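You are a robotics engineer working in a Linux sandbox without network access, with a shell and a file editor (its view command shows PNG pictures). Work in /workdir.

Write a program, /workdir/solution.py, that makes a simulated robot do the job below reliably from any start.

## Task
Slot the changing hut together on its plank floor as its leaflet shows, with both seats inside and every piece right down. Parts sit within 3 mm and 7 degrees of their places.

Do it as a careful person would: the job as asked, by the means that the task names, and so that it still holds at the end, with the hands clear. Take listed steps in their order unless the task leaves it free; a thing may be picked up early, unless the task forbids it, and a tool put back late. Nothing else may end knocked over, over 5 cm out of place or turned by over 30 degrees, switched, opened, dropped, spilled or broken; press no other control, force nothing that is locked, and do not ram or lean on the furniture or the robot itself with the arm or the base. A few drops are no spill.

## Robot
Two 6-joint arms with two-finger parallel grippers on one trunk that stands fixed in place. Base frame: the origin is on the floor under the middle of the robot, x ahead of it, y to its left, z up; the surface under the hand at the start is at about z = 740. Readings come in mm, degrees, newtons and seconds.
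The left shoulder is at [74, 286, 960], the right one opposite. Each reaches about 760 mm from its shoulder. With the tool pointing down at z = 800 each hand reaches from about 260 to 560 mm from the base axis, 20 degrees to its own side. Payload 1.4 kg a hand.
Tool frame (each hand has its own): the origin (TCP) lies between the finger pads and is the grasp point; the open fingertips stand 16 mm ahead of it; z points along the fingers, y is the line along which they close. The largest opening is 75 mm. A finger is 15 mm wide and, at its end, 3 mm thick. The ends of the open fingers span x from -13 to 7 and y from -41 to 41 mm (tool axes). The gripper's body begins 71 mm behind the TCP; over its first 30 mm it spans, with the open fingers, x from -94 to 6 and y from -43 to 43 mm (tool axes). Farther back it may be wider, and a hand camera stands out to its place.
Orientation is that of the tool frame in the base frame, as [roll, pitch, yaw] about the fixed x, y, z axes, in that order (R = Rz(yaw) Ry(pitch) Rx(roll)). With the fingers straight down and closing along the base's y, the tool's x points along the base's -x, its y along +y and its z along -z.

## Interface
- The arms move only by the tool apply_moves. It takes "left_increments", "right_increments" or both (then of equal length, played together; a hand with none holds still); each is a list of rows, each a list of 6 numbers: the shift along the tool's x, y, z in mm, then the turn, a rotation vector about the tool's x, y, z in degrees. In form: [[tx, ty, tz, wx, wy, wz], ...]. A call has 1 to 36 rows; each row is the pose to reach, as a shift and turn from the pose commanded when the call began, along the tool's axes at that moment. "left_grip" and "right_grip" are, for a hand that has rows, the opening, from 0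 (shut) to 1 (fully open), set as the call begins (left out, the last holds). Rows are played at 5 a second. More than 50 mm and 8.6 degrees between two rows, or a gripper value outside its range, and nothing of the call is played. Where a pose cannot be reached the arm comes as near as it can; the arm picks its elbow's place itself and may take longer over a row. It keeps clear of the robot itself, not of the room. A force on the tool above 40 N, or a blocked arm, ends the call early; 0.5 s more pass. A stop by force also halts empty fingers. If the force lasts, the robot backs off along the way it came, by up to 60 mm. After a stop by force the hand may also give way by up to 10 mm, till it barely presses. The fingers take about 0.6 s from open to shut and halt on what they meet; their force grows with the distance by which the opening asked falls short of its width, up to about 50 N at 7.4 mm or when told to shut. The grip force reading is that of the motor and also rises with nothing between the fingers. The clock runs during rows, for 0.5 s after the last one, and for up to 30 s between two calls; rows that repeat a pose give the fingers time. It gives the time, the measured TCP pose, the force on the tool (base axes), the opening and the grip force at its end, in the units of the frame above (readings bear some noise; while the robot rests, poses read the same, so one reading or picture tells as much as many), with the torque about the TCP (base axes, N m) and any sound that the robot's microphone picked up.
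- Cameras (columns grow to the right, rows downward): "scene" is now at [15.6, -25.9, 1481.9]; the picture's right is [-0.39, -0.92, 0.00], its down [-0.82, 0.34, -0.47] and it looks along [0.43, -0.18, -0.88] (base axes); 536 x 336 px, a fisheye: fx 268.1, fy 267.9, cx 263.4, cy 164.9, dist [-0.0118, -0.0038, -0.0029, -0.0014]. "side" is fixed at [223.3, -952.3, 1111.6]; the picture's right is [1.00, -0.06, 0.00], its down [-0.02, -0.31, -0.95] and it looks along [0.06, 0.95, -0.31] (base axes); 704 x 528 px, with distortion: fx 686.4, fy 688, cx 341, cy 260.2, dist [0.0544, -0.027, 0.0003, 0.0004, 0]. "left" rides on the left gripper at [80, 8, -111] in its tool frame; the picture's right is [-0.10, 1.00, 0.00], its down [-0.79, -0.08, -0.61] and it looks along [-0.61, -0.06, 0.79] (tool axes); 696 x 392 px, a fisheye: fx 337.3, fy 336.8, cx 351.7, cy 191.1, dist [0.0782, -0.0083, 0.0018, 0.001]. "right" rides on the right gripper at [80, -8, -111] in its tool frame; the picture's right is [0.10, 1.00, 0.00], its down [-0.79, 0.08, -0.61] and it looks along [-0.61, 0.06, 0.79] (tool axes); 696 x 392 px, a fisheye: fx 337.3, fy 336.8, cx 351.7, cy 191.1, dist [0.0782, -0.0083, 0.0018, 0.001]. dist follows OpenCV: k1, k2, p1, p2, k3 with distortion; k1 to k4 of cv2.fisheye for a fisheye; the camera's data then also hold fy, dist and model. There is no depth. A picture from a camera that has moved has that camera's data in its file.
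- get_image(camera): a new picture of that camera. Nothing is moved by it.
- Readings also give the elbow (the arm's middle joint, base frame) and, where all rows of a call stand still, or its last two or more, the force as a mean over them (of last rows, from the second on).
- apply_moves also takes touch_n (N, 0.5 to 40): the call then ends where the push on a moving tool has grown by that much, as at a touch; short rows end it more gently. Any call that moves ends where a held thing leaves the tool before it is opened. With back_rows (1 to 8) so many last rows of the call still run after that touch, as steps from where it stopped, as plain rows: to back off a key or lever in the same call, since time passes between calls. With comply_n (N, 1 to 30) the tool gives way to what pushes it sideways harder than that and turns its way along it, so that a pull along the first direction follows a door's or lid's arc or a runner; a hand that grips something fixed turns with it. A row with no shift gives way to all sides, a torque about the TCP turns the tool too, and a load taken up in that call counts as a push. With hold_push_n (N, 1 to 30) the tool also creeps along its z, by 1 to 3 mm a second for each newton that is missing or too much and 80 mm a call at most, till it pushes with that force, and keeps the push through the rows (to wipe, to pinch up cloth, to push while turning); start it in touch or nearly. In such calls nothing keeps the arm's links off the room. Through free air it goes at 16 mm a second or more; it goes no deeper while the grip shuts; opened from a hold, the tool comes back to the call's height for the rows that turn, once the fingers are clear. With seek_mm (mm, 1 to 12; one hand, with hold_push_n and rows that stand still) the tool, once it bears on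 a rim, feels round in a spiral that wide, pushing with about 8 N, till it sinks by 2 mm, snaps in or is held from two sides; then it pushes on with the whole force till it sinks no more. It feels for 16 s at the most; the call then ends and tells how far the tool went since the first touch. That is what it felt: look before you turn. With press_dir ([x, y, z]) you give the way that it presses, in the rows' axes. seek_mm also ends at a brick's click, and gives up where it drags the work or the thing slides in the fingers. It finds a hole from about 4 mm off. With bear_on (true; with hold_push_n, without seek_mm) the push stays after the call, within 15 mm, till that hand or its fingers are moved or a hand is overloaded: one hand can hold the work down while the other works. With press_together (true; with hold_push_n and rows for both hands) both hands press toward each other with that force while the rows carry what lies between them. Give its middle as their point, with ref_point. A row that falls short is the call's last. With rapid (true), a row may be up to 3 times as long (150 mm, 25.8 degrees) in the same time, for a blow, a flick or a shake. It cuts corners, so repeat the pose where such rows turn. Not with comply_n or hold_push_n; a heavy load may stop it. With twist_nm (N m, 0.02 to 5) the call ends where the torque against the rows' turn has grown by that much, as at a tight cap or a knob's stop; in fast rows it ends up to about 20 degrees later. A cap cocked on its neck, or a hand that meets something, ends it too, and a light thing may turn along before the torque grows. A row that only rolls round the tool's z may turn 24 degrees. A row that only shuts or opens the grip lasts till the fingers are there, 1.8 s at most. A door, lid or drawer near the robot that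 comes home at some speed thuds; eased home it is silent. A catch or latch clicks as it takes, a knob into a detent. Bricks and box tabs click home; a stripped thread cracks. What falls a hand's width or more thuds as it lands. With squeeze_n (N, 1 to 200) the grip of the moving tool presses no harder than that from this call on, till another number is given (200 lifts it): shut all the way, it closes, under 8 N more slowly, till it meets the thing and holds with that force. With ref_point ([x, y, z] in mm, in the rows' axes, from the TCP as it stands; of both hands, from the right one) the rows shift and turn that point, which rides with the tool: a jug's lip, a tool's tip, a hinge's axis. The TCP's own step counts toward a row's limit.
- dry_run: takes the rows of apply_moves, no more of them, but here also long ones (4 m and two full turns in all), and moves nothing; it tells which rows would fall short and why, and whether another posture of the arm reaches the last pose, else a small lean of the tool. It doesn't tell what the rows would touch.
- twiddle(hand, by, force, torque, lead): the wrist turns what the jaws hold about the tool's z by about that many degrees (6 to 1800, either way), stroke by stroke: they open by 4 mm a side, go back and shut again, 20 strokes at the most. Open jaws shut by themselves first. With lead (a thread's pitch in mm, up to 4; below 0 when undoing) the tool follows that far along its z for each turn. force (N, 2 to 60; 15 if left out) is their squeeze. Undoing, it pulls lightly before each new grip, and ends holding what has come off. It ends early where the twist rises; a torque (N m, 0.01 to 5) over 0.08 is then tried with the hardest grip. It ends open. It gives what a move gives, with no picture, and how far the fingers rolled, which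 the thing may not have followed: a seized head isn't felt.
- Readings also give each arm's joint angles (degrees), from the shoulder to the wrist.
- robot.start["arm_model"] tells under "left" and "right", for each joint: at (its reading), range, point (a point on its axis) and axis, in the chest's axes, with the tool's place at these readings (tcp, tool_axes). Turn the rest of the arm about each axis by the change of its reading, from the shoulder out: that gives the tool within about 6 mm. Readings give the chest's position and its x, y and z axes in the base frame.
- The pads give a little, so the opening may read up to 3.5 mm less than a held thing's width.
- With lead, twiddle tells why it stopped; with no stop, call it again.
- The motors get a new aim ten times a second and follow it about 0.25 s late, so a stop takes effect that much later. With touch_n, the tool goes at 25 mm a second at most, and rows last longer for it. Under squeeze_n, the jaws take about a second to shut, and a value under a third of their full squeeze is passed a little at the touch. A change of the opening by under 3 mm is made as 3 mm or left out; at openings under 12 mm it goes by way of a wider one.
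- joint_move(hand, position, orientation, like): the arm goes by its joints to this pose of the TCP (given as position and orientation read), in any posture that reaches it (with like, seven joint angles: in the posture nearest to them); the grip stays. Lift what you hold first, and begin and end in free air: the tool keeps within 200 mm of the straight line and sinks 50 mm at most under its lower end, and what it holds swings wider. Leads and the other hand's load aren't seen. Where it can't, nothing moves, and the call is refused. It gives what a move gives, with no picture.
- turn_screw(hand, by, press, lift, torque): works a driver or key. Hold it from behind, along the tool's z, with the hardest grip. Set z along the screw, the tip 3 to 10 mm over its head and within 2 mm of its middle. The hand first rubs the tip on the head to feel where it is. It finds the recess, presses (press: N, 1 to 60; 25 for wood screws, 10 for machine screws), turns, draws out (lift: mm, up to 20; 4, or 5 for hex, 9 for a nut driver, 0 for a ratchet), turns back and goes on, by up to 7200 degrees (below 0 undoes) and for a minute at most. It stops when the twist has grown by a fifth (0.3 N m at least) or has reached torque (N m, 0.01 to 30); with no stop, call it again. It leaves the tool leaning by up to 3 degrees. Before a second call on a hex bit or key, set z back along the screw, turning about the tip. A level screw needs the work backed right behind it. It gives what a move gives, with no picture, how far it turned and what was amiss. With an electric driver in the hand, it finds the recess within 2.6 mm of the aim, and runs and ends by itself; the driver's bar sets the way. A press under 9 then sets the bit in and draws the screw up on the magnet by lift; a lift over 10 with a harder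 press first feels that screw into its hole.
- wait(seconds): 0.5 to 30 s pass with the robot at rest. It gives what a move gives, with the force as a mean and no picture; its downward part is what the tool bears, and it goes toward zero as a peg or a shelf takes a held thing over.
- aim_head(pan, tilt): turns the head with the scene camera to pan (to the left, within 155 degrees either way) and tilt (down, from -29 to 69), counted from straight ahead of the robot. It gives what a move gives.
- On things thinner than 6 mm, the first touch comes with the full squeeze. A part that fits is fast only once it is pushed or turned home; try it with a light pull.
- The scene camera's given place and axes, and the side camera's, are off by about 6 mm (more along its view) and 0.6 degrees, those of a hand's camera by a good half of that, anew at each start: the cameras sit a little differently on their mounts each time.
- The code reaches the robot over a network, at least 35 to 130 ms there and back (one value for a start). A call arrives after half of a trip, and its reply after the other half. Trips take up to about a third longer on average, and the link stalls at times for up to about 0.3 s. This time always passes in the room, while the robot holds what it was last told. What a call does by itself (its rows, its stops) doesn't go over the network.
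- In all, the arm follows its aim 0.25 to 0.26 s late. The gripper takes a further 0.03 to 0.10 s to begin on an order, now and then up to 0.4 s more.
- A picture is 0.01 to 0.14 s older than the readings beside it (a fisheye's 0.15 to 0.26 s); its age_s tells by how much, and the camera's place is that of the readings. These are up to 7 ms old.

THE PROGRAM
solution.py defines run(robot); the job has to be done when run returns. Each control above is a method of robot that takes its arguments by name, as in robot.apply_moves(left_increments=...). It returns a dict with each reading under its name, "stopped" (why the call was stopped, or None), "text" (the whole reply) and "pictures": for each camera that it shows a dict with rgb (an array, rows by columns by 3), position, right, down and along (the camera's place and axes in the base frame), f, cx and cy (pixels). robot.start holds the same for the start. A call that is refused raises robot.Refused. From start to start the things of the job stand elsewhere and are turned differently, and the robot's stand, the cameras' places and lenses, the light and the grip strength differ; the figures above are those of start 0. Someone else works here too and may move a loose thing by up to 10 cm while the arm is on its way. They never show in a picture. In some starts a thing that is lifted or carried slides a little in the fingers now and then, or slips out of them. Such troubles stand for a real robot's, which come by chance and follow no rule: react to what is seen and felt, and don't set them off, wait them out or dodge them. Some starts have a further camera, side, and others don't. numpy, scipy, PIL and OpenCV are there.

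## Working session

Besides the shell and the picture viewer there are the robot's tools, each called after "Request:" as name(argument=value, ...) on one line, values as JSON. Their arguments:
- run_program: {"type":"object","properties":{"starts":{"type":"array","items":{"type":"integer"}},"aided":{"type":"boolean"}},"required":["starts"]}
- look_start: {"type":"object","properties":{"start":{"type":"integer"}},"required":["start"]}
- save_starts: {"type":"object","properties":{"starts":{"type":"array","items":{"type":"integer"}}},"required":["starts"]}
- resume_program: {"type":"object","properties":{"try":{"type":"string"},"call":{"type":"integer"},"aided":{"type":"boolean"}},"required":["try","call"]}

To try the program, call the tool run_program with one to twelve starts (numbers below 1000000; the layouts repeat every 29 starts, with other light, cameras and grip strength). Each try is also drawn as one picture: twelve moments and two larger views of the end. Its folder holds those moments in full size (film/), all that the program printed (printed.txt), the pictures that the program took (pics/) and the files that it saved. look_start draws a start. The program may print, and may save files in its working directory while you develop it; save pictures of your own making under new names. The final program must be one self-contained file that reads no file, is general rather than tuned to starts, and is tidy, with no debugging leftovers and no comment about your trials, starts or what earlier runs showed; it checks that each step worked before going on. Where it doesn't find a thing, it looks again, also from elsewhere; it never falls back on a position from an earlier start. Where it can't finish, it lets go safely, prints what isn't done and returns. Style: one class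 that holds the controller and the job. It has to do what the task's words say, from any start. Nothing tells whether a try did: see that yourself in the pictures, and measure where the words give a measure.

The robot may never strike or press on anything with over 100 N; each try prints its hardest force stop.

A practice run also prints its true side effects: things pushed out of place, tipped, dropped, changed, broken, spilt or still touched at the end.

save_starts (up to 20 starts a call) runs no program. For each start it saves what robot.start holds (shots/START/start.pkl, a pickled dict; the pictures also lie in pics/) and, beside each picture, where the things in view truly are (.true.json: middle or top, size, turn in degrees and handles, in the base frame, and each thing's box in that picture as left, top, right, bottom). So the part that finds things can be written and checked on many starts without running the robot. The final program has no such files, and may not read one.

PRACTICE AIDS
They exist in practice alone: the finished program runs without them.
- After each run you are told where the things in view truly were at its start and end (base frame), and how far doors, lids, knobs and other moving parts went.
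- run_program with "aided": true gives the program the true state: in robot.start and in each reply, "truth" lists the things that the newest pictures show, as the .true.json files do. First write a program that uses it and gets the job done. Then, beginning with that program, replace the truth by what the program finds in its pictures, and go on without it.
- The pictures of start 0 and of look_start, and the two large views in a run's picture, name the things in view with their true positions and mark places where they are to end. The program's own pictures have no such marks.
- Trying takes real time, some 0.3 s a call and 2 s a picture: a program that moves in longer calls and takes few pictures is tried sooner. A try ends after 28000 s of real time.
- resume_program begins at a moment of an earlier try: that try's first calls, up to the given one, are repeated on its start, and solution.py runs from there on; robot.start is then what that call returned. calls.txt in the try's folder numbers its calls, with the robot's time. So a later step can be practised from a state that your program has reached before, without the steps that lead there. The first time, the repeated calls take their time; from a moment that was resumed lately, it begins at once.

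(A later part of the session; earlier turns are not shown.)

```bash
cd /workdir; cat dev/src/00_head.py dev/src/07_pieces.py
```

```text
"""Slots the changing hut together on its plank floor.

The program carries a drawing of the kit. It renders that drawing for a camera
and fits the edges to the picture, which gives the true place of the hand and of
each piece. Lengths are in mm and angles in degrees. Poses are 4 x 4 matrices in
the work board's frame (origin in the middle of the plank floor's top as it lies at
first, x to its back, z up) unless they are called readings, which are in the
robot's base frame.
"""
from contextlib import contextmanager, suppress
from itertools import product
from types import SimpleNamespace as Record

import cv2
import numpy as np
from scipy.spatial import ConvexHull
from scipy.spatial.distance import cdist
from scipy.spatial.transform import Rotation

inv = np.linalg.inv
norm = np.linalg.norm

JOINTS = [0, 1, 3, 4, 5, 6]                         # the readings that belong to real joints
FRICTION = np.array([.45, .33, .9, .75, .8, .74])   # how far each joint trails its command
DRAG = np.array([0, .115, 0, .3, 0, 0])             # and how much further for each unit of its load
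NEUTRAL = np.array([20., 20, 95, 60, 90, 0])
PARKED = np.array([-35., -15, 105, 65, 90, 0])
SAME = np.eye(4)
LIFT = 28                                           # how far a piece is lifted before it is carried
EASY_REACH = 575                                    # how far ahead a hand can hold a wall without leaning
Trouble = RuntimeError                              # a step did not work, and has to be tried again


# ------------------------------------------------------------------- poses

def frame(at=(0, 0, 0), turn=(0, 0, 0)):
    """The pose with this origin and this rotation vector."""
    pose = np.eye(4)
    pose[:3, :3] = cv2.Rodrigues(np.radians(np.asarray(turn, float)))[0]
    pose[:3, 3] = at
    return pose


def six(pose):
    """A pose as its origin and rotation vector."""
    return np.concatenate([pose[:3, 3], np.degrees(cv2.Rodrigues(pose[:3, :3])[0][:, 0])])


def difference(pose, other):
    """The shift and turn that lead from one pose to the other, along the board's axes."""
    step = six(other @ inv(pose))
    step[:3] = other[:3, 3] - pose[:3, 3]
    return step


def displaced(pose, step):
    """The pose after a shift and turn along the board's axes."""
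    return frame(pose[:3, 3] + step[:3], step[3:]) @ frame(-pose[:3, 3]) @ pose


def nudged(pose, step):
    """The pose after a shift and turn along its own axes."""
    return pose @ frame(step[:3], step[3:])


def raised(pose, height):
    return frame((0, 0, height)) @ pose


def withdrawn(tool):
    return tool @ frame((0, 0, -60))


def apply(pose, points):
    return np.asarray(points) @ pose[:3, :3].T + pose[:3, 3]


def flat(x, y, z, yaw=0):
    return frame((x, y, z), (0, 0, yaw))


def between(path, marks, places):
    """The rows of a path, which lie at these marks, interpolated at other places."""
    return np.stack([np.interp(places, marks, column) for column in np.transpose(path)], 1)


def cross(a, b):
    return a[..., [1, 2, 0]] * b[..., [2, 0, 1]] - a[..., [2, 0, 1]] * b[..., [1, 2, 0]]


def twists(axes, points, at):
    """The shift and turn at a place for one degree about each axis, as columns."""
    return np.vstack([np.radians(cross(axes, at - points)).T, axes.T])


def hand_pose(at, yaw=0, pitch=0, roll=0):
    """A tool pointing down, then rolled, pitched forward and yawed."""
    return frame(at, (0, 0, yaw)) @ frame(turn=(0, -pitch, 0)) @ frame(turn=(roll, 0, 0)) @ frame(turn=(0, 180, 0))


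def project(lens, points):
    """Pixels of points that are given in a fisheye camera's frame."""
    radius = np.hypot(points[..., 0], points[..., 1]) + 1e-9
    angle = np.arctan2(radius, points[..., 2])
    scale = angle * np.polyval(lens.poly, np.minimum(angle, 1.4) ** 2) / radius
    return points[..., :2] * scale[..., None] * lens.focal + lens.centre


def unproject(lens, pixels):
    """Rays with z = 1 through pixels of a fisheye camera."""
    plane = (np.asarray(pixels, float) - lens.centre) / lens.focal
    radius = norm(plane, axis=-1) + 1e-9
    angles = np.linspace(0, 1.4, 3000)
    angle = np.interp(radius, angles * np.polyval(lens.poly, angles ** 2), angles)
    return np.concatenate([plane * (np.tan(angle) / radius)[..., None], np.ones_like(radius)[..., None]], -1)

# ------------------------------------------------------------------ pieces

def grips_at(spots, width, best_pitch, axes=SAME):
    """Ways to hold a piece across the y of these axes at these (x, z, cost), from either end and at many pitches."""
    return [Record(pose=axes @ hand_pose((x, 0, z), yaw, pitch), width=width, cost=cost + abs(pitch - best_pitch) / 15)
            for (x, z, cost), yaw, pitch in product(spots, (0, 180), range(-30, 71, 5))]


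def seat_grips():
    """A seat is held across its top or by the ends of its top; a tipped one by these ends, or by its top and foot."""
    lengthwise = [Record(pose=hand_pose((0, 0, 26), yaw, pitch) @ frame((0, 0, -back)), width=46,
                         cost=1 + back / 6 + min(abs(pitch - 10), 45) / 15)
                  for yaw, pitch, back in product((90, -90), range(-115, 116, 5), (6, 11, 15))
                  if back < 15 or abs(pitch) > 55]
    sideways = [grip for turn in (90, -90) for grip in grips_at([(0, 12, 2)], 28, 10, frame((0, 0, 14), (turn, 0, 0)))]
    return grips_at([(0, 34, 0), (-14, 34, 1), (14, 34, 1)], 20, 10) + lengthwise + sideways


def piece(name, faces, colour, start, goals=(), grips=(), guides=(), **more):
    """A piece of the kit, with the poses in which it is in its place (goals).

    Each of its guides is something that it has to slip into or over: the heights over its place at which it meets
    it and is through, and how far to feel for it along x and y.
    """
    part = body(shape(faces), start)
    vars(part).update(dict(
        name=name, colour=colour, goals=goals, grips=grips, guides=guides, skin=skin(faces, 6), troubles=[],
        seen=start is not None,
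        loose=start is None,    # no slot holds it
        lies=[],                # the ways it may rest when loose
        stops=[],               # places where it may wait for the other hand or for a new grip, the better kinds first
        host=None,              # the piece whose top it goes into
        trust=.2,               # the weight of its edges when a hand's place is found
        away=0,                 # how far in front of its place it is held first
        give=1.5,               # how far it may be tilted as it goes in
        swivel=.4,              # how far it may be turned out of the plane of the pads
        play=False,             # its place does not centre it
        repeat=0,               # how far apart its stripes look the same
        slack=(2.6, 2.6, 4.5, 7.5),     # how far off its place it may end along x and y, how far turned, and leaning
        leeway=0), **more)      # how far the planning eases its limits for it
    part.feet = part.skin[part.skin[:, 2] < part.skin[:, 2].min() + 1]
    return part


def leaflet_steps():
    """The pieces in the order of the leaflet, with their places in the racks and in the hut."""
    floor = piece("plank floor", floor_faces(), PLANK, SAME, trust=1)
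    floor_slot = [(10, 5, 1.5, 3.5)]
    tipped = [frame((0, 0, 8), (turn, 0, 0)) for turn in (85, -85)]
    leaning = [frame((0, 0, abs(lean) / 7), (lean, 0, 0)) for lean in (0, 12, -12)]
    spots = list(product([(-45, 0, 0), (-135, -60, -16), (-135, 60, -16)], range(0, 360, 30)))
    seats = [piece("seat", seat_faces(), ORANGE, None, [flat(50, y, -11, yaw) for yaw in (90, -90)], seat_grips(),
                   [(11, 7.5, 3, 3)], lies=[SAME] + tipped, swivel=2.5,
                   stops=[[flat(*at, yaw) @ lie for lie in lies for at, yaw in spots] for lies in (leaning, tipped)])
             for y in (35, -35)]
    gables = [piece("gable", gable_faces(), TEAL, flat(60, 220 + 50 * i, -2), [flat(30, 70 * i, 0)],
                    grips_at([(0, 90, 0), (15, 80, 1), (-15, 80, 1)], 3, 10), floor_slot,
                    stops=[[flat(30, 70 * j, 0) for j in range(i + 1, 2)]]) for i in (-1, 0, 1)]
    along = [(x, z, abs(x) / 25 + (z - 66) / 6) for x in range(-70, 71, 10) for z in (66, 73, 80)]
    walls = [piece(name, wall_faces(colours, doorway), colours[1], flat(rack, -245, -13, 90), [flat(x, 0, 0, 90)],
                   grips_at(along, 3, 10), [(83, 68, 0, 3.5), (38, 30, 12, 0)], give=6, repeat=20.8)
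             for name, colours, doorway, rack, x in (
                 ("plain wall", (CREAM, TEAL), [], 115, 70),
                 ("doorway wall", (WHITE, YELLOW), [(19, 0), (19, 58), (51, 58), (51, 0)], 68, -10))]
    corner = [(0, 46, 0), (-7, 48, .3), (-11, 52, .8), (-12, 57, 1.5), (-16, 55, 2.5)]
    doors = [piece(name, door_faces(colour), colour, flat(-55, rack, -2), [flat(-31, y, 0)], grips_at(corner, 3, 20),
                   floor_slot, away=15, slack=(2.6, 2.6, 4.5, 4.5), stops=[[flat(60, 220, -3), flat(60, 170, -3)]])
             for name, colour, rack, y in (("purple door", PURPLE, 220, -53), ("pink door", PINK, 170, 53))]
    fences = [piece("fence", fence_faces(), CREAM, flat(-135, rack, -2, 90), [flat(-83, y, 0, 90)],
                    grips_at([(0, 24, 0), (0, 34, 1.5)], 3, 10), floor_slot, stops=[[flat(-83, -y, 0, 90)]] * (y < 0))
              for rack, y in ((180, -72), (270, 72))]
    roof = piece("roof", roof_faces(), RED, None, [flat(30, .7, 65.5, yaw) for yaw in (90, -90)],
                 grips_at([(x, 61.5, abs(x) / 20) for x in range(-60, 61, 20)], 14, 10), [(19, 11, 6, 0)],
                 lies=[SAME], trust=1, give=3, play=True, slack=(2.9, 2, 4.5, 7.5))
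    droop = frame(turn=(0, 2, 0))       # half as far as the flag leans toward its pennant when it is let go
    racked, *turned = [flat(-55, 290, -13, yaw) @ droop for yaw in (90, -90, -45, 0)]
    flag = piece("flag", flag_faces(), GREEN, racked @ droop, [flat(30, 0, 114, -90) @ droop],
                 grips_at([(0, 38, 0), (0, 48, 1)], 6, 25), [(13, 8, 0, 0)],
                 stops=[turned], host=roof, play=True, slack=(2.6, 2.6, 3.7, 7.5))
    return [floor] + seats + gables + walls + doors + fences + [roof, flag]
```

```bash
cd /workdir; cat dev/src/25_seeing.py dev/src/15_arms.py
```

```text
    # -------------------------------------------------------------- seeing

    def picture(self, camera):
        return self.view_of(camera, self.robot.get_image(camera=camera)["pictures"][camera])

    def find_board(self):
        """Finds the work board in the head's picture. The robot's own beam shows how the camera truly sits."""
        for pan, tilt, turn in (0, 69, 6), (-15, 62, 12), (15, 62, 18):
            self.robot.aim_head(pan=pan, tilt=tilt)
            self.anchor()
            view = self.picture("scene")
            results = []
            for yaw, x, y in product((0, -turn, turn), (360, 440, 520), (-120, -30, 60)):
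                view.pose = view.reading
                board, floor = (body(thing.shape, flat(x, y, 762, yaw), 1) for thing in (self.board, self.floor))
                beam = body(self.beam.shape, SAME, 0, True)
                scene = [(view, [board, floor, beam])]
                self.fit(scene, [self.unknown(board.pose, (20, 20, 2, .2, .2, 1.5), board, floor)], True, (5, 3))
                beam.weight = .5
                self.fit(scene, [self.unknown(board.pose, (15, 15, 1, .1, .1, 1), board, floor),
                                 self.unknown(view.pose, (5, 5, 7, .5, .5, .5), view)], False, (8, 4, 3))
                results.append((self.share([board, floor]), board.pose))
            score, pose = max(results, key=lambda result: result[0])
            if score > .45:
                self.base = self.beam.pose = inv(pose)
                for arm in self.arms:
                    arm.doubt = arm.doubt + np.diag(np.square([0] * 18 + [7] * 3 + [.5] * 3 + [0] * 6))
                    self.update(arm)
                return
        raise Trouble("the work board is not to be seen")

    @staticmethod
    def share(bodies):
        """The share of these bodies' edges that the last fit has found."""
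        return sum(b.score * b.count for b in bodies) / max(sum(b.count for b in bodies), 1)

    def find_camera(self, arm):
        """Finds how a hand's camera sits, from the open fingers in its picture."""
        view = self.picture(arm.name)
        view.pose = arm.mount
        hand = self.hand(SAME, arm.gap)
        for finger in hand[:2]:
            finger.weight = 1
        self.fit([(view, hand)], [self.unknown(SAME, (3, 3, 3, .05, .05, .05), view)], True, (6, 3))
        if min(finger.score for finger in hand[:2]) > .55:
            arm.mount, arm.mounted = view.pose, True

    def look(self, arms, part=None, spread=None, improve=True):
        """Takes a picture with each of these hands, and finds where the hands and, within spread, the piece truly are.

        Gives the views. A piece that is not recognised keeps its pose and no longer counts as seen.
        """
        views = [self.picture(arm.name) for arm in arms]
        hands = {arm.name: self.hand(arm.tool, arm.gap) for arm in self.arms}
        parts = [p for p in self.parts if p.pose is not None]
        bodies = [self.board, self.beam] + parts + [b for hand in hands.values() for b in hand]
        floor = self.floor.pose

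        def weigh(scenery, chosen):
            self.board.weight = scenery
            for p in parts:
                p.masks = p is part or not p.seen or self.holder(p) is not None
                p.weight = chosen * (p is part) if p.masks else scenery * (.01 if p.loose else p.trust)

        places, scores = [], []
        for arm, view in zip(arms, views):
            weigh(1, 0)
            places.append(self.find_hand(arm, view, bodies, hands[arm.name]))
            scores.append([p.score if places[-1].found and p.count > 50 else -1 for p in parts])
        for p, score in zip(parts, np.max(scores, 0)):
            if (p.loose or p is self.floor) and 0 <= score < .3:
                p.seen = False
        if part:
            self.find_piece(part, spread, [(view, bodies) for view in views], dict(zip((a.name for a in arms), places)), weigh)
        for arm, view, place in zip(arms, views, places):
            view.found = place.found
            if part and part.seen and arm.part is part:
                arm.hold = inv(place.pose) @ part.pose
            if place.found or part and part.seen:
                self.learn(arm, place.pose, improve and place.found)
            self.update(arm)
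        self.carry_along(floor)
        self.lost = any(place.lost for place in places)
        return views

    def choose(self, arms, part, poses, spread):
        """Looks for a piece at each of these poses. It keeps the first fit unless another is clearly better."""
        holder, fits = self.holder(part), []
        for part.pose in poses:
            if holder:
                holder.hold = inv(holder.tool) @ part.pose
            self.look(arms, part, spread, not fits)
            fits.append((part.score - .04 * bool(fits), part.pose, part.seen))
        _, part.pose, part.seen = max(fits, key=lambda fit: fit[0])
        if holder:
            holder.hold = inv(holder.tool) @ part.pose

    def find_hand(self, arm, view, bodies, hand):
        """Moves a hand, with its camera and its piece, till the scene lies on its picture. The floor may have slid."""
        view.pose = arm.tool @ arm.mount
        moves, hut = [view] + hand + [arm.part] * bool(arm.part), self.with_riders(self.floor)
        things, firm = moves + hut, [b for b in bodies if b.weight >= 1]
        before = [thing.pose for thing in things]
        own = np.kron(np.eye(2), arm.tool[:3, :3])
        spread = np.linalg.cholesky(own.T @ self.spread(arm) @ own)
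        best = Record(pose=arm.tool, left=spread, moves=moves, found=False, worth=.55, poses=before)
        lost = True
        for scale, slide in (1, .3), (2.5, .3), (1.5, 4):
            place = self.unknown(arm.tool, scale * spread, *moves)
            floor = self.unknown(self.floor.pose, (slide, slide, 0, 0, 0, slide / 4), *hut)
            self.fit([(view, bodies)], [place, floor], True, (6, 3) if norm(spread[:3]) < 5 else (8, 4, 3))
            vars(place).update(found=True, worth=self.share(firm) - .02 * (scale + slide - 1.3),
                               poses=[thing.pose for thing in things])
            lost = lost and place.worth < .42
            if place.worth > best.worth and sum(b.count for b in firm) > 60:
                best = place
            for thing, pose in zip(things, before):
                thing.pose = pose
            if best is place and all(b.score > .6 for b in firm if b.count > 40):
                break
        for thing, pose in zip(things, best.poses):
            thing.pose = pose
        best.lost = lost and sum(b.count for b in firm) > 120
        return best

    def find_piece(self, part, spread, scenes, places, weigh):
        """Moves a piece till it lies on the pictures: at first alone, then together with the hands."""
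        moves, holder = self.with_riders(part), self.holder(part)
        before = [thing.pose for thing in moves]
        spread = np.multiply(spread, (self.facing(part, [view.pose for view, _ in scenes]) ** 2, 1) * 3)
        for scenery in 0, 1:
            weigh(scenery, 1)
            shift = self.unknown(places[holder.name].pose if holder else part.pose, spread, *moves)
            hands = [self.unknown(p.pose, p.left * (1 + 3 * scenery * p.found), *p.moves) for p in places.values()]
            self.fit(scenes, [shift] + hands, not scenery, (4, 3) if scenery else (7,))
            for place, moved in zip(places.values(), hands):
                place.pose = moved.pose
        part.seen = bool(part.score > .5 and part.count > 12)
        for thing, pose in zip(moves * (not part.seen), before):
            thing.pose = pose

    @staticmethod
    def facing(part, cameras):
        """How well the cameras show how a piece lies in its own plane, from 0 for a plate seen edge-on to 1."""
        sights = apply(inv(part.pose), [camera[:3, 3] for camera in cameras]) - part.skin.mean(0)
        return min(max(abs(sight[1]) / norm(sight) for sight in sights) / .3, 1) if np.ptp(part.skin[:, 1]) < 4 else 1

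    def faced(self, part, arms):
        return self.facing(part, [arm.tool @ arm.mount for arm in arms]) == 1

    def on_floor(self, pose):
        return (np.abs(inv(self.floor.pose) @ pose)[:2, 3] < (95, 110)).all()

    def with_riders(self, part):
        """A piece and, if it is the plank floor, all that stands in it."""
        standing = [p for p in self.steps if part is self.floor and not p.loose and not self.holder(p)]
        return [part] + [p for p in standing if self.on_floor(p.pose)]

    def carry_along(self, before):
        """Moves the places on the plank floor as the floor has moved, and those on a piece as that piece has."""
        after, self.floor.pose = self.floor.pose, before
        shift = after @ inv(before)
        for part in self.steps:
            for place in filter(self.on_floor, part.goals + sum(part.stops, [])):
                place[:] = shift @ place
                if part.host and not part.host.loose:
                    place[:3, 3] = apply(part.host.pose, (0, 0, 48.5))
        self.floor.pose = after

    def patches(self, view, colour):
        """The pixels whose hue is nearer to this colour than to any other of the scene."""
        palette = np.array([colour] + [c for c in PALETTE if c != colour], float)
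        shades = self.tones((palette[:, None, None] * np.array([1, .7, .45])[:, None, None]).reshape(-1, 1, 3), .01)
        grey = np.abs(view.drawing - np.array(GREY)).max(2) < 3
        cast = np.median(view.tones[grey], 0) - self.tones(np.array([[GREY]]), 1)[0, 0] if grey.sum() > 500 else 0
        hues = (view.tones - cast)[..., 1:]
        nearest = np.argmin([((hues - shade) ** 2).sum(2) for shade in shades[:, 0, 1:]], 0)
        return cv2.morphologyEx((nearest < 3).astype("u1"), cv2.MORPH_OPEN, np.ones((2, 2)))

    def ground(self, x, y):
        tops = [top for x0, x1, y0, y1, _, top, _ in GROUND if x0 < x < x1 and y0 < y < y1]
        return 0 if self.on_floor(flat(x, y, 0)) else max(tops)

    def spot(self, part, arm, view):
        """Looks for a loose piece among the patches of its colour, trying each way that it may lie."""
        mask = self.patches(view, part.colour)
        others = [self.board, self.beam] + [p for p in self.parts if p.seen]
        others = [body(b.shape, b.pose) for b in others] + self.hand(arm.tool, arm.gap)
        twins = [(p.shape, p.pose) for p in self.parts if p.colour == part.colour and p.seen]
        known = cv2.dilate((self.render(view.lens, view.pose, twins)[2][::2, ::2] >= 0).astype("u1"), np.ones((15, 15)))
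        count, labels, stats, _ = cv2.connectedComponentsWithStats(cv2.dilate(mask * (1 - known), np.ones((7, 7))))
        painted_on = part.shape.rims[np.repeat((part.shape.colours == part.colour).all(1), np.diff(part.shape.starts))]
        best, most = None, .3
        for label in 1 + np.argsort(-stats[1:, cv2.CC_STAT_AREA])[:8]:
            patch = (labels == label) & (mask > 0)
            if patch.sum() < 60:
                continue
            rays = unproject(view.lens, np.argwhere(patch)[:, ::-1]) @ view.pose[:3, :3].T
            for lie in part.lies:
                level = apply(lie, painted_on).mean(0)
                points = view.pose[:3, 3] + rays * (level[2] - 18 - view.pose[2, 3]) / rays[:, 2:]
                x, y, _ = points.mean(0)
                if not (-300 < x < 200 and -480 < y < 480):
                    continue
                long = np.linalg.eigh(np.cov(points[:, :2].T))[1][:, 1]
                pose = flat(x, y, self.ground(x, y), np.degrees(np.arctan2(long[1], long[0]))) @ frame(-level * (1, 1, 0))
                guess = body(part.shape, pose @ lie, 1)
                size = np.ptp(part.skin[:, 0])
                for spread in (size / 7, size / 7, 2, .1, .1, 6), (2, 2, 2, .5, .5, 2):
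                    self.fit([(view, others + [guess])], [self.unknown(guess.pose @ inv(lie), spread, guess)], True, (5, 3))
                drawn = self.patches(Record(tones=self.tones(view.drawing, .6), drawing=view.drawing), part.colour)
                drawn = (drawn > known) & (cv2.dilate(patch.astype("u1"), np.ones((41, 41))) > 0)
                worth = guess.score * (guess.count > 20) * (drawn & patch).sum() / (drawn | patch).sum()
                if worth > most:
                    best, most = guess.pose, worth
        if best is not None:
            part.pose, part.seen, part.loose = best, True, True

    def survey(self):
        """Finds each piece whose place is not known."""
        for part in self.parts:
            if not part.seen and not self.holder(part):
                self.find(part)

    def find(self, part):
        """Looks for a piece where it was last, then from one lookout after the other, and notes what else turns up."""
        left, right = self.arms
        spots = [(right, -110, -200), (right, -150, -360), (right, -140, -60), (right, -20, -330), (left, -120, 120),
                 (right, 40, -120), (left, 0, 260), (right, -170, -250), (right, -100, -420)]
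        spots = [(arm, np.array([x, y, -16])) for arm, x, y in spots] * bool(part.lies)
        if part.pose is not None:
            middle = apply(part.pose, part.skin.mean(0))
            spots = [(arm, middle) for arm in (self.arms if middle[1] > 0 else (right, left))] + spots
        for (yaws, scale), (arm, point) in product((([0, 30, -30, 60, -60], 1), ([70, -70, 50, -50, 15, -15], 3)), spots):
            spread = np.multiply(scale, (.4, .4, .4, 2, 2, 3) if part.host and scale == 1 else (3, 3, 2, 2, 2, 3))
            if part is self.floor:
                spread = 30, 30, .1, .1, .1, 6
            postures = self.lookouts(arm, point, yaws, (-10, 5, 20, 35), 220 if part.host else 290)
            angles = next((angles for angles in postures if part.pose is None
                           or self.facing(part, [self.posture(arm, angles).tool @ arm.mount]) == 1), None)
            if angles is None or arm.part:
                continue
            self.fingers(arm, 75)
            self.travel(arm, angles)
            view, = self.look([arm], None if part.pose is None else part, spread)
            for missing in self.steps:
                if view.found and missing.lies and not missing.seen and not self.holder(missing):
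                    self.spot(missing, arm, view)
            if part.seen:
                return
        raise Trouble(f"the {part.name} is not to be seen")
    # ---------------------------------------------------------------- arms

    def arm_of(self, name):
        """An arm's geometry, and what is known so far of how its true place differs from its readings."""
        start = self.robot.start
        model = start["arm_model"][name]
        chest, tool = frame(start["chest position"]), frame(model["tcp"])
        chest[:3, :3], tool[:3, :3] = (Rotation.from_matrix(np.transpose(axes)).as_matrix()
                                       for axes in (start["chest axes"], model["tool_axes"]))
        axes, limits = np.array(model["axis"])[JOINTS], np.array(model["range"])[JOINTS]
        doubts = [2] * 6 + [0, .3, .4, 1.5, 1.5, 0] + [.5] * 6 + [0] * 6 + [1.5] * 3 + [.4] * 3
        arm = Record(name=name, chest=chest, flange=tool, axes=axes / norm(axes, axis=1, keepdims=True),
                     points=np.array(model["point"])[JOINTS], rest=np.array(model["at"])[JOINTS],
                     low=limits[:, 0] + (3, 3, 31, 2, 3, 3), high=limits[:, 1] - (3, 3, 3, 2, 3, 3),
                     errors=np.zeros(len(doubts)), doubt=np.diag(np.square(doubts)), rest_error=np.zeros(6),
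                     seen=NEUTRAL, mounted=False, part=None, hold=None)
        self.read(arm, start)
        arm.aim = arm.angles
        arm.mount = inv(self.posture(arm, arm.angles).read) @ self.base @ self.view_of(name, start["pictures"][name]).reading
        return arm

    def posture(self, arm, angles):
        """Where the motors put the tool at these angles (read), and where it then truly is (tool)."""
        pose, axes, points = self.base @ arm.chest, np.empty((6, 3)), np.empty((6, 3))
        for i, turn in enumerate(angles - arm.rest):
            axes[i], points[i] = pose[:3, :3] @ arm.axes[i], apply(pose, arm.points[i])
            joint = frame(turn=arm.axes[i] * turn)
            joint[:3, 3] = arm.points[i] - joint[:3, :3] @ arm.points[i]
            pose = pose @ joint
        read = pose @ arm.flange
        rates = twists(axes, points, read[:3, 3])
        masses = np.array([points[2], points[3], apply(read, (-35, 0, -100))])
        levers = cross(axes[:, None], masses - points[:, None])[..., 2]
        loads = (levers * (np.arange(6)[:, None] < (2, 3, 6))).sum(1) / 100
        shifts, own = np.eye(6), np.zeros((6, 6))
        shifts[:, 3:] = twists(np.eye(3), 0, read[:3, 3])
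        own[:3, :3] = own[3:, 3:] = read[:3, :3]
        terms = np.hstack([rates, rates * loads, rates * (angles - NEUTRAL) / 100, shifts, own])
        nearness = np.exp(-((angles - arm.seen) ** 2).sum() / 40 ** 2)
        return Record(read=read, tool=displaced(read, terms @ arm.errors + nearness * arm.rest_error),
                      axes=axes, points=points, rates=rates, terms=terms, friction=FRICTION + DRAG * np.abs(loads))

    def spread(self, arm):
        """How far the tool may be from where it is thought to be, as a covariance."""
        terms = self.posture(arm, arm.angles).terms
        return terms @ arm.doubt @ terms.T + np.diag(np.square([.9] * 3 + [.3] * 3))

    def learn(self, arm, tool, improve):
        """Takes note of the tool's true pose; with improve, also of the joints' offsets and sag that it tells of."""
        posture = self.posture(arm, arm.angles)
        error = difference(posture.read, tool)
        if improve:
            gain = arm.doubt @ posture.terms.T @ inv(self.spread(arm))
            arm.errors = arm.errors + gain @ (error - posture.terms @ arm.errors)
            arm.doubt = arm.doubt - gain @ posture.terms @ arm.doubt
        arm.rest_error, arm.seen = error - posture.terms @ arm.errors, arm.angles
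        self.update(arm)

    def update(self, arm):
        arm.tool = self.posture(arm, arm.angles).tool
        if arm.part:
            arm.part.pose = arm.tool @ arm.hold

    def read(self, arm, reply):
        """Takes an arm's readings. The tool's pose is read more finely than the joints, so it refines them."""
        pose = frame(reply[arm.name + "_position"])
        pose[:3, :3] = Rotation.from_euler("xyz", reply[arm.name + "_orientation"], degrees=True).as_matrix()
        angles = np.array(reply[arm.name + "_joint angles"])[JOINTS]
        posture = self.posture(arm, angles)
        miss = posture.rates.T @ difference(posture.read, self.base @ pose)
        arm.angles = angles + np.linalg.solve(posture.rates.T @ posture.rates + np.eye(6), miss)
        arm.gap = reply[arm.name + "_finger_gap"]
        self.update(arm)

    def solve(self, arm, goal, angles=NEUTRAL, hold=SAME):
        """Joint angles that bring the tool, or what it holds, to the goal, and the miss.

        The joints truly stand otherwise than they are read, and they have to be within their limits both ways.
        """
        angles, reached = self.descend(arm, "tool", goal, angles, hold)
        if (np.minimum(angles - arm.low, arm.high - angles) < (8, 8, 30, 15, 8, 8)).any():
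            possible = self.descend(arm, "read", reached, angles, hold)[1]
            if norm(difference(reached, possible)) > .3:
                angles, reached = self.descend(arm, "tool", possible, angles, hold)
        return angles, difference(reached, goal)

    def descend(self, arm, kind, goal, angles, hold):
        """The angles that bring this kind of pose nearest to the goal, and that pose. At a limit the turn gives way."""
        weights = np.array([1, 1, 1, .3, .3, .3])
        for turn in range(30):
            posture = self.posture(arm, angles)
            pose = getattr(posture, kind) @ hold
            miss, rates = difference(pose, goal), twists(posture.axes, posture.points, pose[:3, 3]) * weights[:, None]
            for _ in range(4):
                step = np.linalg.solve(rates.T @ rates + 1e-3 * np.eye(6), rates.T @ (miss * weights))
                blocked = (angles <= arm.low) & (step < 0) | (angles >= arm.high) & (step > 0)
                if not blocked.any():
                    break
                rates[:, blocked] = 0
            size = np.abs(step).max()
            angles = np.clip(angles + step * 20 / max(size, 20), arm.low, arm.high)
            if size < .02 or turn > 8 and size < .01 * norm(miss):
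                break
        return angles, pose

    # -------------------------------------------------------------- moving

    def play(self, arm, path, **options):
        """Commands one set of joint angles after the other, with rows between them where a step is too long."""
        path = [arm.aim] + list(path)
        path = [angles for a, b, step in zip(path, path[1:], np.diff(self.lengths(arm, path)))
                for angles in np.linspace(a, b, int(step / 41) + 2)[1:]]
        for first in range(0, len(path), 36):
            command = inv(self.posture(arm, arm.aim).read)
            rows = [six(command @ self.posture(arm, angles).read).tolist() for angles in path[first:first + 36]]
            try:
                reply = self.robot.apply_moves(**{arm.name + "_increments": rows}, **options)
            except self.robot.Refused as refusal:
                raise Trouble(f"the {arm.name} arm refused a move ({refusal})") from None
            arm.aim = path[first + len(rows) - 1]
            for each in self.arms:
                self.read(each, reply)
            if reply["stopped"] or "out of reach" in reply["text"]:
                short = norm(difference(self.posture(arm, arm.aim).tool, arm.tool)[:3])
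                self.anchor()
                if reply["stopped"] or short > 15:
                    raise Trouble(f"the {arm.name} arm stopped short ({reply['stopped'] or 'out of reach'})")

    def anchor(self):
        """Sends both arms to where they are, so that their commands are known again."""
        for arm in self.arms:
            arm.aim = arm.angles
            pose, like = inv(self.base) @ self.posture(arm, arm.aim).read, np.zeros(7)
            like[JOINTS] = arm.aim
            with suppress(self.robot.Refused):
                self.robot.joint_move(hand=arm.name, position=pose[:3, 3].tolist(), like=like.tolist(),
                                      orientation=Rotation.from_matrix(pose[:3, :3]).as_euler("xyz", True).tolist())

    def relax(self, arm):
        """Commands an arm to where it is, so that it stops pressing."""
        self.play(arm, [arm.angles])

    def lengths(self, arm, path):
        """The way along a path, in mm, with a degree counted as 5 mm."""
        poses = [self.posture(arm, angles).read for angles in path]
        steps = np.array([difference(a, b) for a, b in zip(poses, poses[1:])]).reshape(-1, 2, 3)
        return np.r_[0, np.cumsum((norm(steps, axis=2) * (1, 5)).max(1) + 1e-6)]

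    def follow(self, arm, path, pace):
        """Goes along a path by about pace mm a row, leading each joint by what its friction holds it back."""
        lengths = self.lengths(arm, path)
        if lengths[-1] < 1:
            return
        speeds = np.ones(int(lengths[-1] / pace) + 3)
        speeds[[0, -1]], speeds[[1, -2]] = .3, .7
        rows = between(path, lengths, np.r_[0, np.cumsum(speeds)] * lengths[-1] / speeds.sum())
        rows = [row + .9 * self.posture(arm, row).friction * np.clip(step / .03, -1, 1)
                for row, step in zip(rows[1:], np.diff(rows, axis=0))]
        self.play(arm, rows + [rows[-1], path[-1]])

    def hurry(self, arm, path):
        """Follows a path through free air, and makes sure that the arm has got to its end."""
        self.follow(arm, path, 28)
        if np.abs(arm.aim - arm.angles).max() > 4:
            self.anchor()
            raise Trouble(f"the {arm.name} arm did not get where it was sent")

    def shake(self, arm, path, swings):
        """Goes along a short path, swinging the joints to and fro so that friction does not hold them off it."""
        posture, count = self.posture(arm, path[-1]), 4 * swings
        axes, ticks = posture.axes, np.arange(count + 8)
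        signs = np.sign([1, 1, -axes[1] @ axes[2], -axes[1] @ axes[3], 1, -axes[0] @ axes[5] + 1e-9])
        sizes = np.interp(ticks, (0, count, count + 8), (1.4, 1.15, .7)) * np.resize([-1, -1, 1, 1], len(ticks))
        rows = between(path, np.linspace(0, count, len(path)), ticks) + sizes[:, None] * signs * posture.friction
        self.play(arm, list(rows) + [path[-1]])

    def line(self, arm, angles, goal, hold=SAME):
        """Joint angles along the straight line from a posture to a goal."""
        start = self.posture(arm, angles).tool @ hold
        step, path = difference(start, goal), [angles]
        for share in np.linspace(0, 1, int(norm(step[:3]) / 15) + 2)[1:]:
            path.append(self.solve(arm, displaced(start, share * step), path[-1], hold)[0])
        return path

    def glide(self, arm, goal, hold=SAME, pace=8):
        """Brings the tool, or what it holds, straight and slowly to the goal."""
        self.follow(arm, self.line(arm, arm.aim, goal, hold), pace)

    def reach(self, arm, goal):
        """Glides the tool along its fingers to the goal, and takes a new run-up while it comes to rest off it."""
        aim = goal
        for allowed in 2, 2.5, 3, 3.5, 6:
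            self.glide(arm, aim @ frame((0, 0, -18)))
            self.glide(arm, aim, pace=3)
            miss = apply(inv(goal), arm.tool[:3, 3])
            if norm(miss) < allowed:
                return
            if miss[2] < -12:
                break
            aim = aim @ frame(-.7 * miss)
        raise Trouble("something is in the fingers' way")

    def travel(self, arm, angles):
        """Takes an arm to a posture by a clear way, after the other arm has made room."""
        for mover, goal in [(self.other(arm), PARKED)] * (angles is not PARKED) + [(arm, angles)]:
            if np.abs(mover.aim - goal).max() > 2:
                path = self.route(mover, goal)
                if path is None:
                    raise Trouble(f"the {mover.name} arm has no clear way")
                self.hurry(mover, path)

    def fingers(self, arm, gap, **options):
        self.play(arm, [arm.aim] * 3, **{arm.name + "_grip": min(gap / 75, 1)}, **options)

    def other(self, arm):
        return self.arms[arm is self.arms[0]]
```

```bash
cd /workdir; cat dev/src/17_plan.py dev/src/90_run.py
```

```text
    # ------------------------------------------------------------ planning

    def hand(self, tool, gap):
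        """The bodies of a gripper. A narrow gap lies in the fingers' shadow, which hides what is in it."""
        fingers = [body(mesh, tool @ frame((0, side * gap / 2, 0)), masks=True)
                   for side, mesh in self.finger.items() if side or gap < 8]
        return fingers + [body(mesh, tool, masks=True) for mesh in self.palm]

    @staticmethod
    def skeleton(posture):
        """An arm's foot, shoulder, elbow and wrist, and the end of the motor that stands out from the wrist."""
        points, axis = posture.points, posture.axes[4]
        return np.vstack([points[0] - (0, 0, 60), points[1:4], points[4] + axis * (axis @ (points[4] - points[5]))])

    def bulk(self, arm, angles, gap):
        """An arm as convex solids, with the room that the other arm has to leave it."""
        posture = self.posture(arm, angles)
        joints = self.skeleton(posture)
        cube = np.array(list(product((-1, 1), repeat=3)))
        ball = np.vstack([cube / np.sqrt(3), np.eye(3), -np.eye(3)])
        return ([b.shape.planes @ inv(b.pose) - (0, 0, 0, 28) for b in self.hand(posture.tool, gap)]
                + [hull(joints[i:i + 2, None] + 75 * ball) for i in range(4)])

    def obstacles(self, without=None):
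        """The table with all that stands on it, room for the leaflet and the other toys, and the robot's body.

        The table and the board are taken a little smaller, as the fingertips may brush them.
        """
        leaflet = hull([(x, y, z) for y in (-900, 900) for x, z in ((140, -22), (340, 245), (340, -22))])
        fixed = [block(*extent[:6]) + (0, 0, 0, 2) for extent in GROUND] + [leaflet, block(-400, 400, -900, -475, -22, 90)]
        return (fixed + [block(*extent) @ inv(self.base) for extent in TRUNK]
                + [p.shape.planes @ inv(p.pose) for p in self.parts if p is not without and p.pose is not None])

    @staticmethod
    def distance(points, solids):
        """For each point, about how far it is from the nearest solid."""
        planes = np.vstack(solids).astype("f4")
        heights = planes[:, :3] @ points.T.astype("f4") + planes[:, 3:]
        ends = np.cumsum([len(s) for s in solids])
        return np.min([heights[end - len(s):end].max(0) for s, end in zip(solids, ends)], 0)

    def hand_skin(self, gap):
        return np.vstack([points + (0, side * gap / 2, 0) for side, points in self.finger_skin.items()] + [self.palm_skin])

    def own_room(self, posture, gap):
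        """How far a hand, as it is commanded, stays from where the robot stops it for its beam and upper arm."""
        hand = apply(posture.read, self.hand_skin(gap))
        upper_arm = np.vstack([posture.points[0], np.linspace(*posture.points[1:3], 14)])
        return min(self.distance(apply(inv(self.base), hand), [self.beam.shape.planes]).min() - 6,
                   cdist(hand, upper_arm).min() - 52)

    def clearance(self, arm, angles, gap, solids, load=False):
        """The room around an arm, and with load around its piece. Wrist and camera are to keep more than the fingers."""
        posture, hand = self.posture(arm, angles), self.hand_skin(gap)
        links = between(self.skeleton(posture), range(5), np.linspace(2, 4, 15))
        points = [apply(posture.tool, hand), links]
        margins = [np.clip(-hand[:, 2] / 15, 0, 8), np.full(len(links), 45)]
        if load and arm.part:
            points.append(apply(posture.tool @ arm.hold, arm.part.skin))
            margins.append(np.zeros(len(points[-1])))
        room, own = (self.distance(np.vstack(points), solids) - np.concatenate(margins)).min(), self.own_room(posture, gap)
        return room if own > 0 else min(room, own)

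    def route(self, arm, angles, others=()):
        """A low way up, across and down that keeps clear of everything and of these other solids, or None."""
        other = self.other(arm)
        solids = self.obstacles(arm.part) + self.bulk(other, other.angles, other.gap) + list(others)
        rooms = [self.clearance(arm, end, arm.gap, solids, True) for end in (arm.aim, angles)]
        front = apply(self.base, (BEAM[1], 0, 0))[0]
        best, least = None, -12
        for height in 85, 110, 140, 170, 200, 240, 280, 50, -50:
            legs = []
            for end in arm.aim, angles:
                pose = self.posture(arm, end).tool
                rise = max(height - pose[2, 3], 0)
                forward = np.clip(front + 130 - pose[0, 3], 0, max(rise - 20, 0))
                legs.append(self.line(arm, end, frame((forward, 0, rise)) @ pose) if rise else [end])
            count = int(np.abs(legs[0][-1] - legs[1][-1]).max() / 2.5) + 2
            path = legs[0][:-1] + list(np.linspace(legs[0][-1], legs[1][-1], count)) + legs[1][-2::-1]
            ways = self.lengths(arm, path)
            needs = np.minimum(np.minimum(rooms[0] + .2 * ways, rooms[1] + .2 * (ways[-1] - ways)) - 2, 20)
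            spare = 0
            for i in np.random.default_rng(0).permutation(len(path)):
                room = self.clearance(arm, path[i], arm.gap, solids, True)
                spare = min(spare, room - needs[i] if room >= min(needs[i], 4) else -np.inf)
                if spare <= least:
                    break
            if spare > least:
                best, least = path, spare
            if least > -1:
                break
        return best

    def opening(self, arm, part, grip, angles):
        """How far to open the fingers round a piece: half way to where they would touch something else."""
        solids = self.obstacles(part)
        touch = next((spare for spare in range(24, 72, 4) if self.clearance(arm, angles, grip.width + spare, solids) < 0), 72)
        return grip.width + touch / 2

    @staticmethod
    def hover(part, goal):
        """Where a piece is held, clear of everything, to be looked at before it is put down."""
        return frame((-part.away, 0, part.guides[0][0] + 17)) @ goal

    @staticmethod
    def lifted(part, tool):
        """The tool after a piece is lifted: a loose one along the fingers, any other straight out of its slot."""
        return tool @ frame((0, 0, -LIFT)) if part.loose else raised(tool, LIFT)

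    def stations(self, arm, tool, above):
        """Gives the joint angles and the miss for the tool at a grip, above it, and drawn back from it."""
        angles = NEUTRAL
        for pose in tool, above, withdrawn(tool):
            angles, miss = self.solve(arm, pose, angles)
            yield angles, miss

    def rate(self, arm, part, tool, above, width, give, care):
        """The postures at one end of a move and their cost: how tilted and stretched they are, and how tight the room."""
        cost, postures = 0, []
        for (angles, miss), tilt, weight in zip(self.stations(arm, tool, above), (give, give + 5, 20), (1, .3, 0)):
            reached = norm(miss[:3]) < 1 and norm(miss[3:]) < tilt + part.leeway
            room = self.clearance(arm, angles, width + 12, self.obstacles(part)) + part.leeway if reached else 0
            if room < .5:
                return Record(cost=np.inf)
            cost += weight * (care * (max(75 - angles[2], 0) / 18) ** 2 + 8 / (room + 1)) + 8 * norm(miss[3:]) / tilt
            squeeze = max(1 - self.own_room(self.posture(arm, angles), width + 24) / 16, 0)
            cost += (2 * squeeze ** 2 + 10 * max(squeeze - .8, 0)) * (1 + len(part.troubles))
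            postures.append(angles)
        return Record(cost=cost, postures=postures)

    def taking(self, arm, part, grip, source):
        """A move's first half. Close to the beam the hand may lean away from it, as far as the piece can follow."""
        cramped = (inv(self.base) @ source)[0, 3] < BEAM[1] + 90
        ways = []
        for lean in (0,) if not cramped else (0, 10, 20) if part.loose else (0, 4):
            approach = grip.pose @ frame((0, 0, lean / 4), (np.copysign(lean, (source @ grip.pose)[0, 1]), 0, 0))
            tool = source @ approach
            way = self.rate(arm, part, tool, self.lifted(part, tool), grip.width, 16 - lean / 2, .7)
            vars(way).update(arm=arm, part=part, grip=grip, source=source, approach=approach, cost=way.cost + lean / 3)
            ways.append(way)
        return min(ways, key=lambda way: way.cost)

    def placing(self, arm, part, grip, goal):
        """A move's second half."""
        return self.rate(arm, part, goal @ grip.pose, self.hover(part, goal) @ grip.pose, grip.width, part.give, 1)

    def moves(self, part, source, goals, limit, known):
        """The moves that take a piece to one of these goals for less than the limit. known keeps the rated halves."""
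        def half(rate, place):
            key = rate, arm.name, id(grip), id(place)
            if key not in known:
                known[key] = rate(arm, part, grip, place)
            return known[key]

        def downward(place):
            return place[2] @ grip.pose[:, 2] < -.3

        for grip, arm in product([grip for grip in part.grips if grip.cost + 1 < limit], self.arms):
            for goal in filter(downward, goals * bool(downward(source))):
                if self.final(part, goal) and grip.cost + half(self.placing, goal).cost >= limit:
                    continue
                move = half(self.taking, source)
                if grip.cost + move.cost >= limit:
                    break
                cost = grip.cost + move.cost + half(self.placing, goal).cost
                if cost < limit:
                    yield Record(**dict(vars(move), goal=goal, cost=cost))

    @staticmethod
    def final(part, goal):
        return any(goal is place for place in part.goals)

    def free(self, part, stops):
        """Those of the stops where the piece would stand clear of the others."""
        solids = self.obstacles(part)
        return [stop for stop in stops if self.distance(apply(raised(stop, 22), part.skin), solids).min() > 3]

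    def plan(self, part):
        """A piece's next move: the first of a way whose moves are as easy as can be, with as little leeway as will do."""
        known = {}
        for part.leeway, limit in (0, 4), (0, 6), (0, 8), (0, 11), (2, 11), (0, 15), (0, 99), (2, 99), (5, 99):
            move = self.next_move(part, limit, known.setdefault(part.leeway, {}))
            if move:
                return move
        raise Trouble("no hand can take it to its place")

    def next_move(self, part, limit, known):
        """A move to the piece's place or, with a lower limit for each further move, to a stop from which it can go on."""
        def best(goals):
            return min(self.moves(part, part.pose, goals, limit, known), key=lambda move: move.cost, default=None)

        move, onward = best(part.goals), part.goals
        for kind in [] if move else part.stops:
            limit, stops = limit - 2, [stop for stop in self.free(part, kind) if norm(difference(part.pose, stop)) > 15]
            for stop in stops:
                if (first := best([stop])) and any(self.moves(part, stop, onward, limit, known)):
                    return first
            onward = onward + stops
        return move

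    def viewpoints(self, arm, point, solids, yaws, pitches, distances, sides=(0,)):
        """Clear postures in which a hand's camera sees the point just below the open fingers, or to a side of them."""
        for yaw, pitch, side in product(yaws, pitches, sides):
            turn = hand_pose((0, 0, 0), yaw, pitch)
            for distance in distances:
                sight = arm.mount[:3, 3] + distance * np.array([-.41, side, .91]) / np.hypot(1, side)
                angles, miss = self.solve(arm, frame(point - apply(turn, sight)) @ turn)
                if norm(miss) < 5 and angles[2] > 42 and self.clearance(arm, angles, 75, solids) > 25:
                    yield angles
                    break

    def lookouts(self, arm, point, yaws, pitches, distance=290):
        """Viewpoints that keep the hand above anything that may lie on the table unseen."""
        solids = self.obstacles() + [block(-300, 200, -500, 500, -20, 60)]
        return self.viewpoints(arm, point, solids, yaws, pitches, np.add(distance, (0, 50, 110)))

    def way_to_watch(self, move):
        """The free hand's way to where its camera best sees what the working hand's own camera can't, or None."""
        arm, watcher, part, grip = move.arm, self.other(move.arm), move.part, inv(move.arm.hold)
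        busy = [solid for angles, _ in self.stations(arm, move.goal @ grip, self.hover(part, move.goal) @ grip)
                for solid in self.bulk(arm, angles, 45)]
        busy += [part.shape.planes @ inv(pose) for pose in (move.goal, self.hover(part, move.goal))]
        pose = raised(move.goal, part.guides[-1][0] + 10)
        tool = pose @ grip
        near = [p for p in self.parts if p is not part and p.pose is not None and norm(p.pose[:2, 3]) < 150]
        things = [(part.shape, pose)] + [(b.shape, b.pose) for b in near + self.hand(tool, move.grip.width) + [self.beam]]
        point = apply(pose, (0, 0, part.skin[:, 2].mean() / 2))
        drop = max(point[2] - 60, 0)        # a high piece is watched from farther off, together with the plank floor

        def worth(angles):
            seat = self.posture(watcher, angles).tool
            camera = seat @ watcher.mount
            own = [(b.shape, b.pose) for b in self.hand(seat, 75)]
            owners = self.render(self.lenses[watcher.name], camera, things + own)[2]
            size, floor = np.sqrt([(owners == 0).sum(), (owners == 1).sum()])
            sight = (point - camera[:3, 3]) / norm(point - camera[:3, 3])
            return size * (.3 + abs(sight @ tool[:3, 1])) * (min(.3 + floor / 250, 1) if part.play else 1)

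        inward = -np.sign(self.posture(watcher, NEUTRAL).points[0, 1] - self.base[1, 3])
        postures = self.viewpoints(watcher, point - (0, 0, drop), self.obstacles(part) + busy, inward * np.arange(-20, 131, 25),
                                   (10, 25, 40, 55), np.add((210, 260, 320, 380), .8 * drop), (-.8, -.4, 0, .4, .8))
        postures = sorted(postures, key=worth, reverse=True)[3 * len(part.troubles):]
        paths = (self.route(watcher, angles, busy) for angles in postures[:24])
        return next((path for path in paths if path), None)

def run(robot):
    HutBuilder(robot).build()
```

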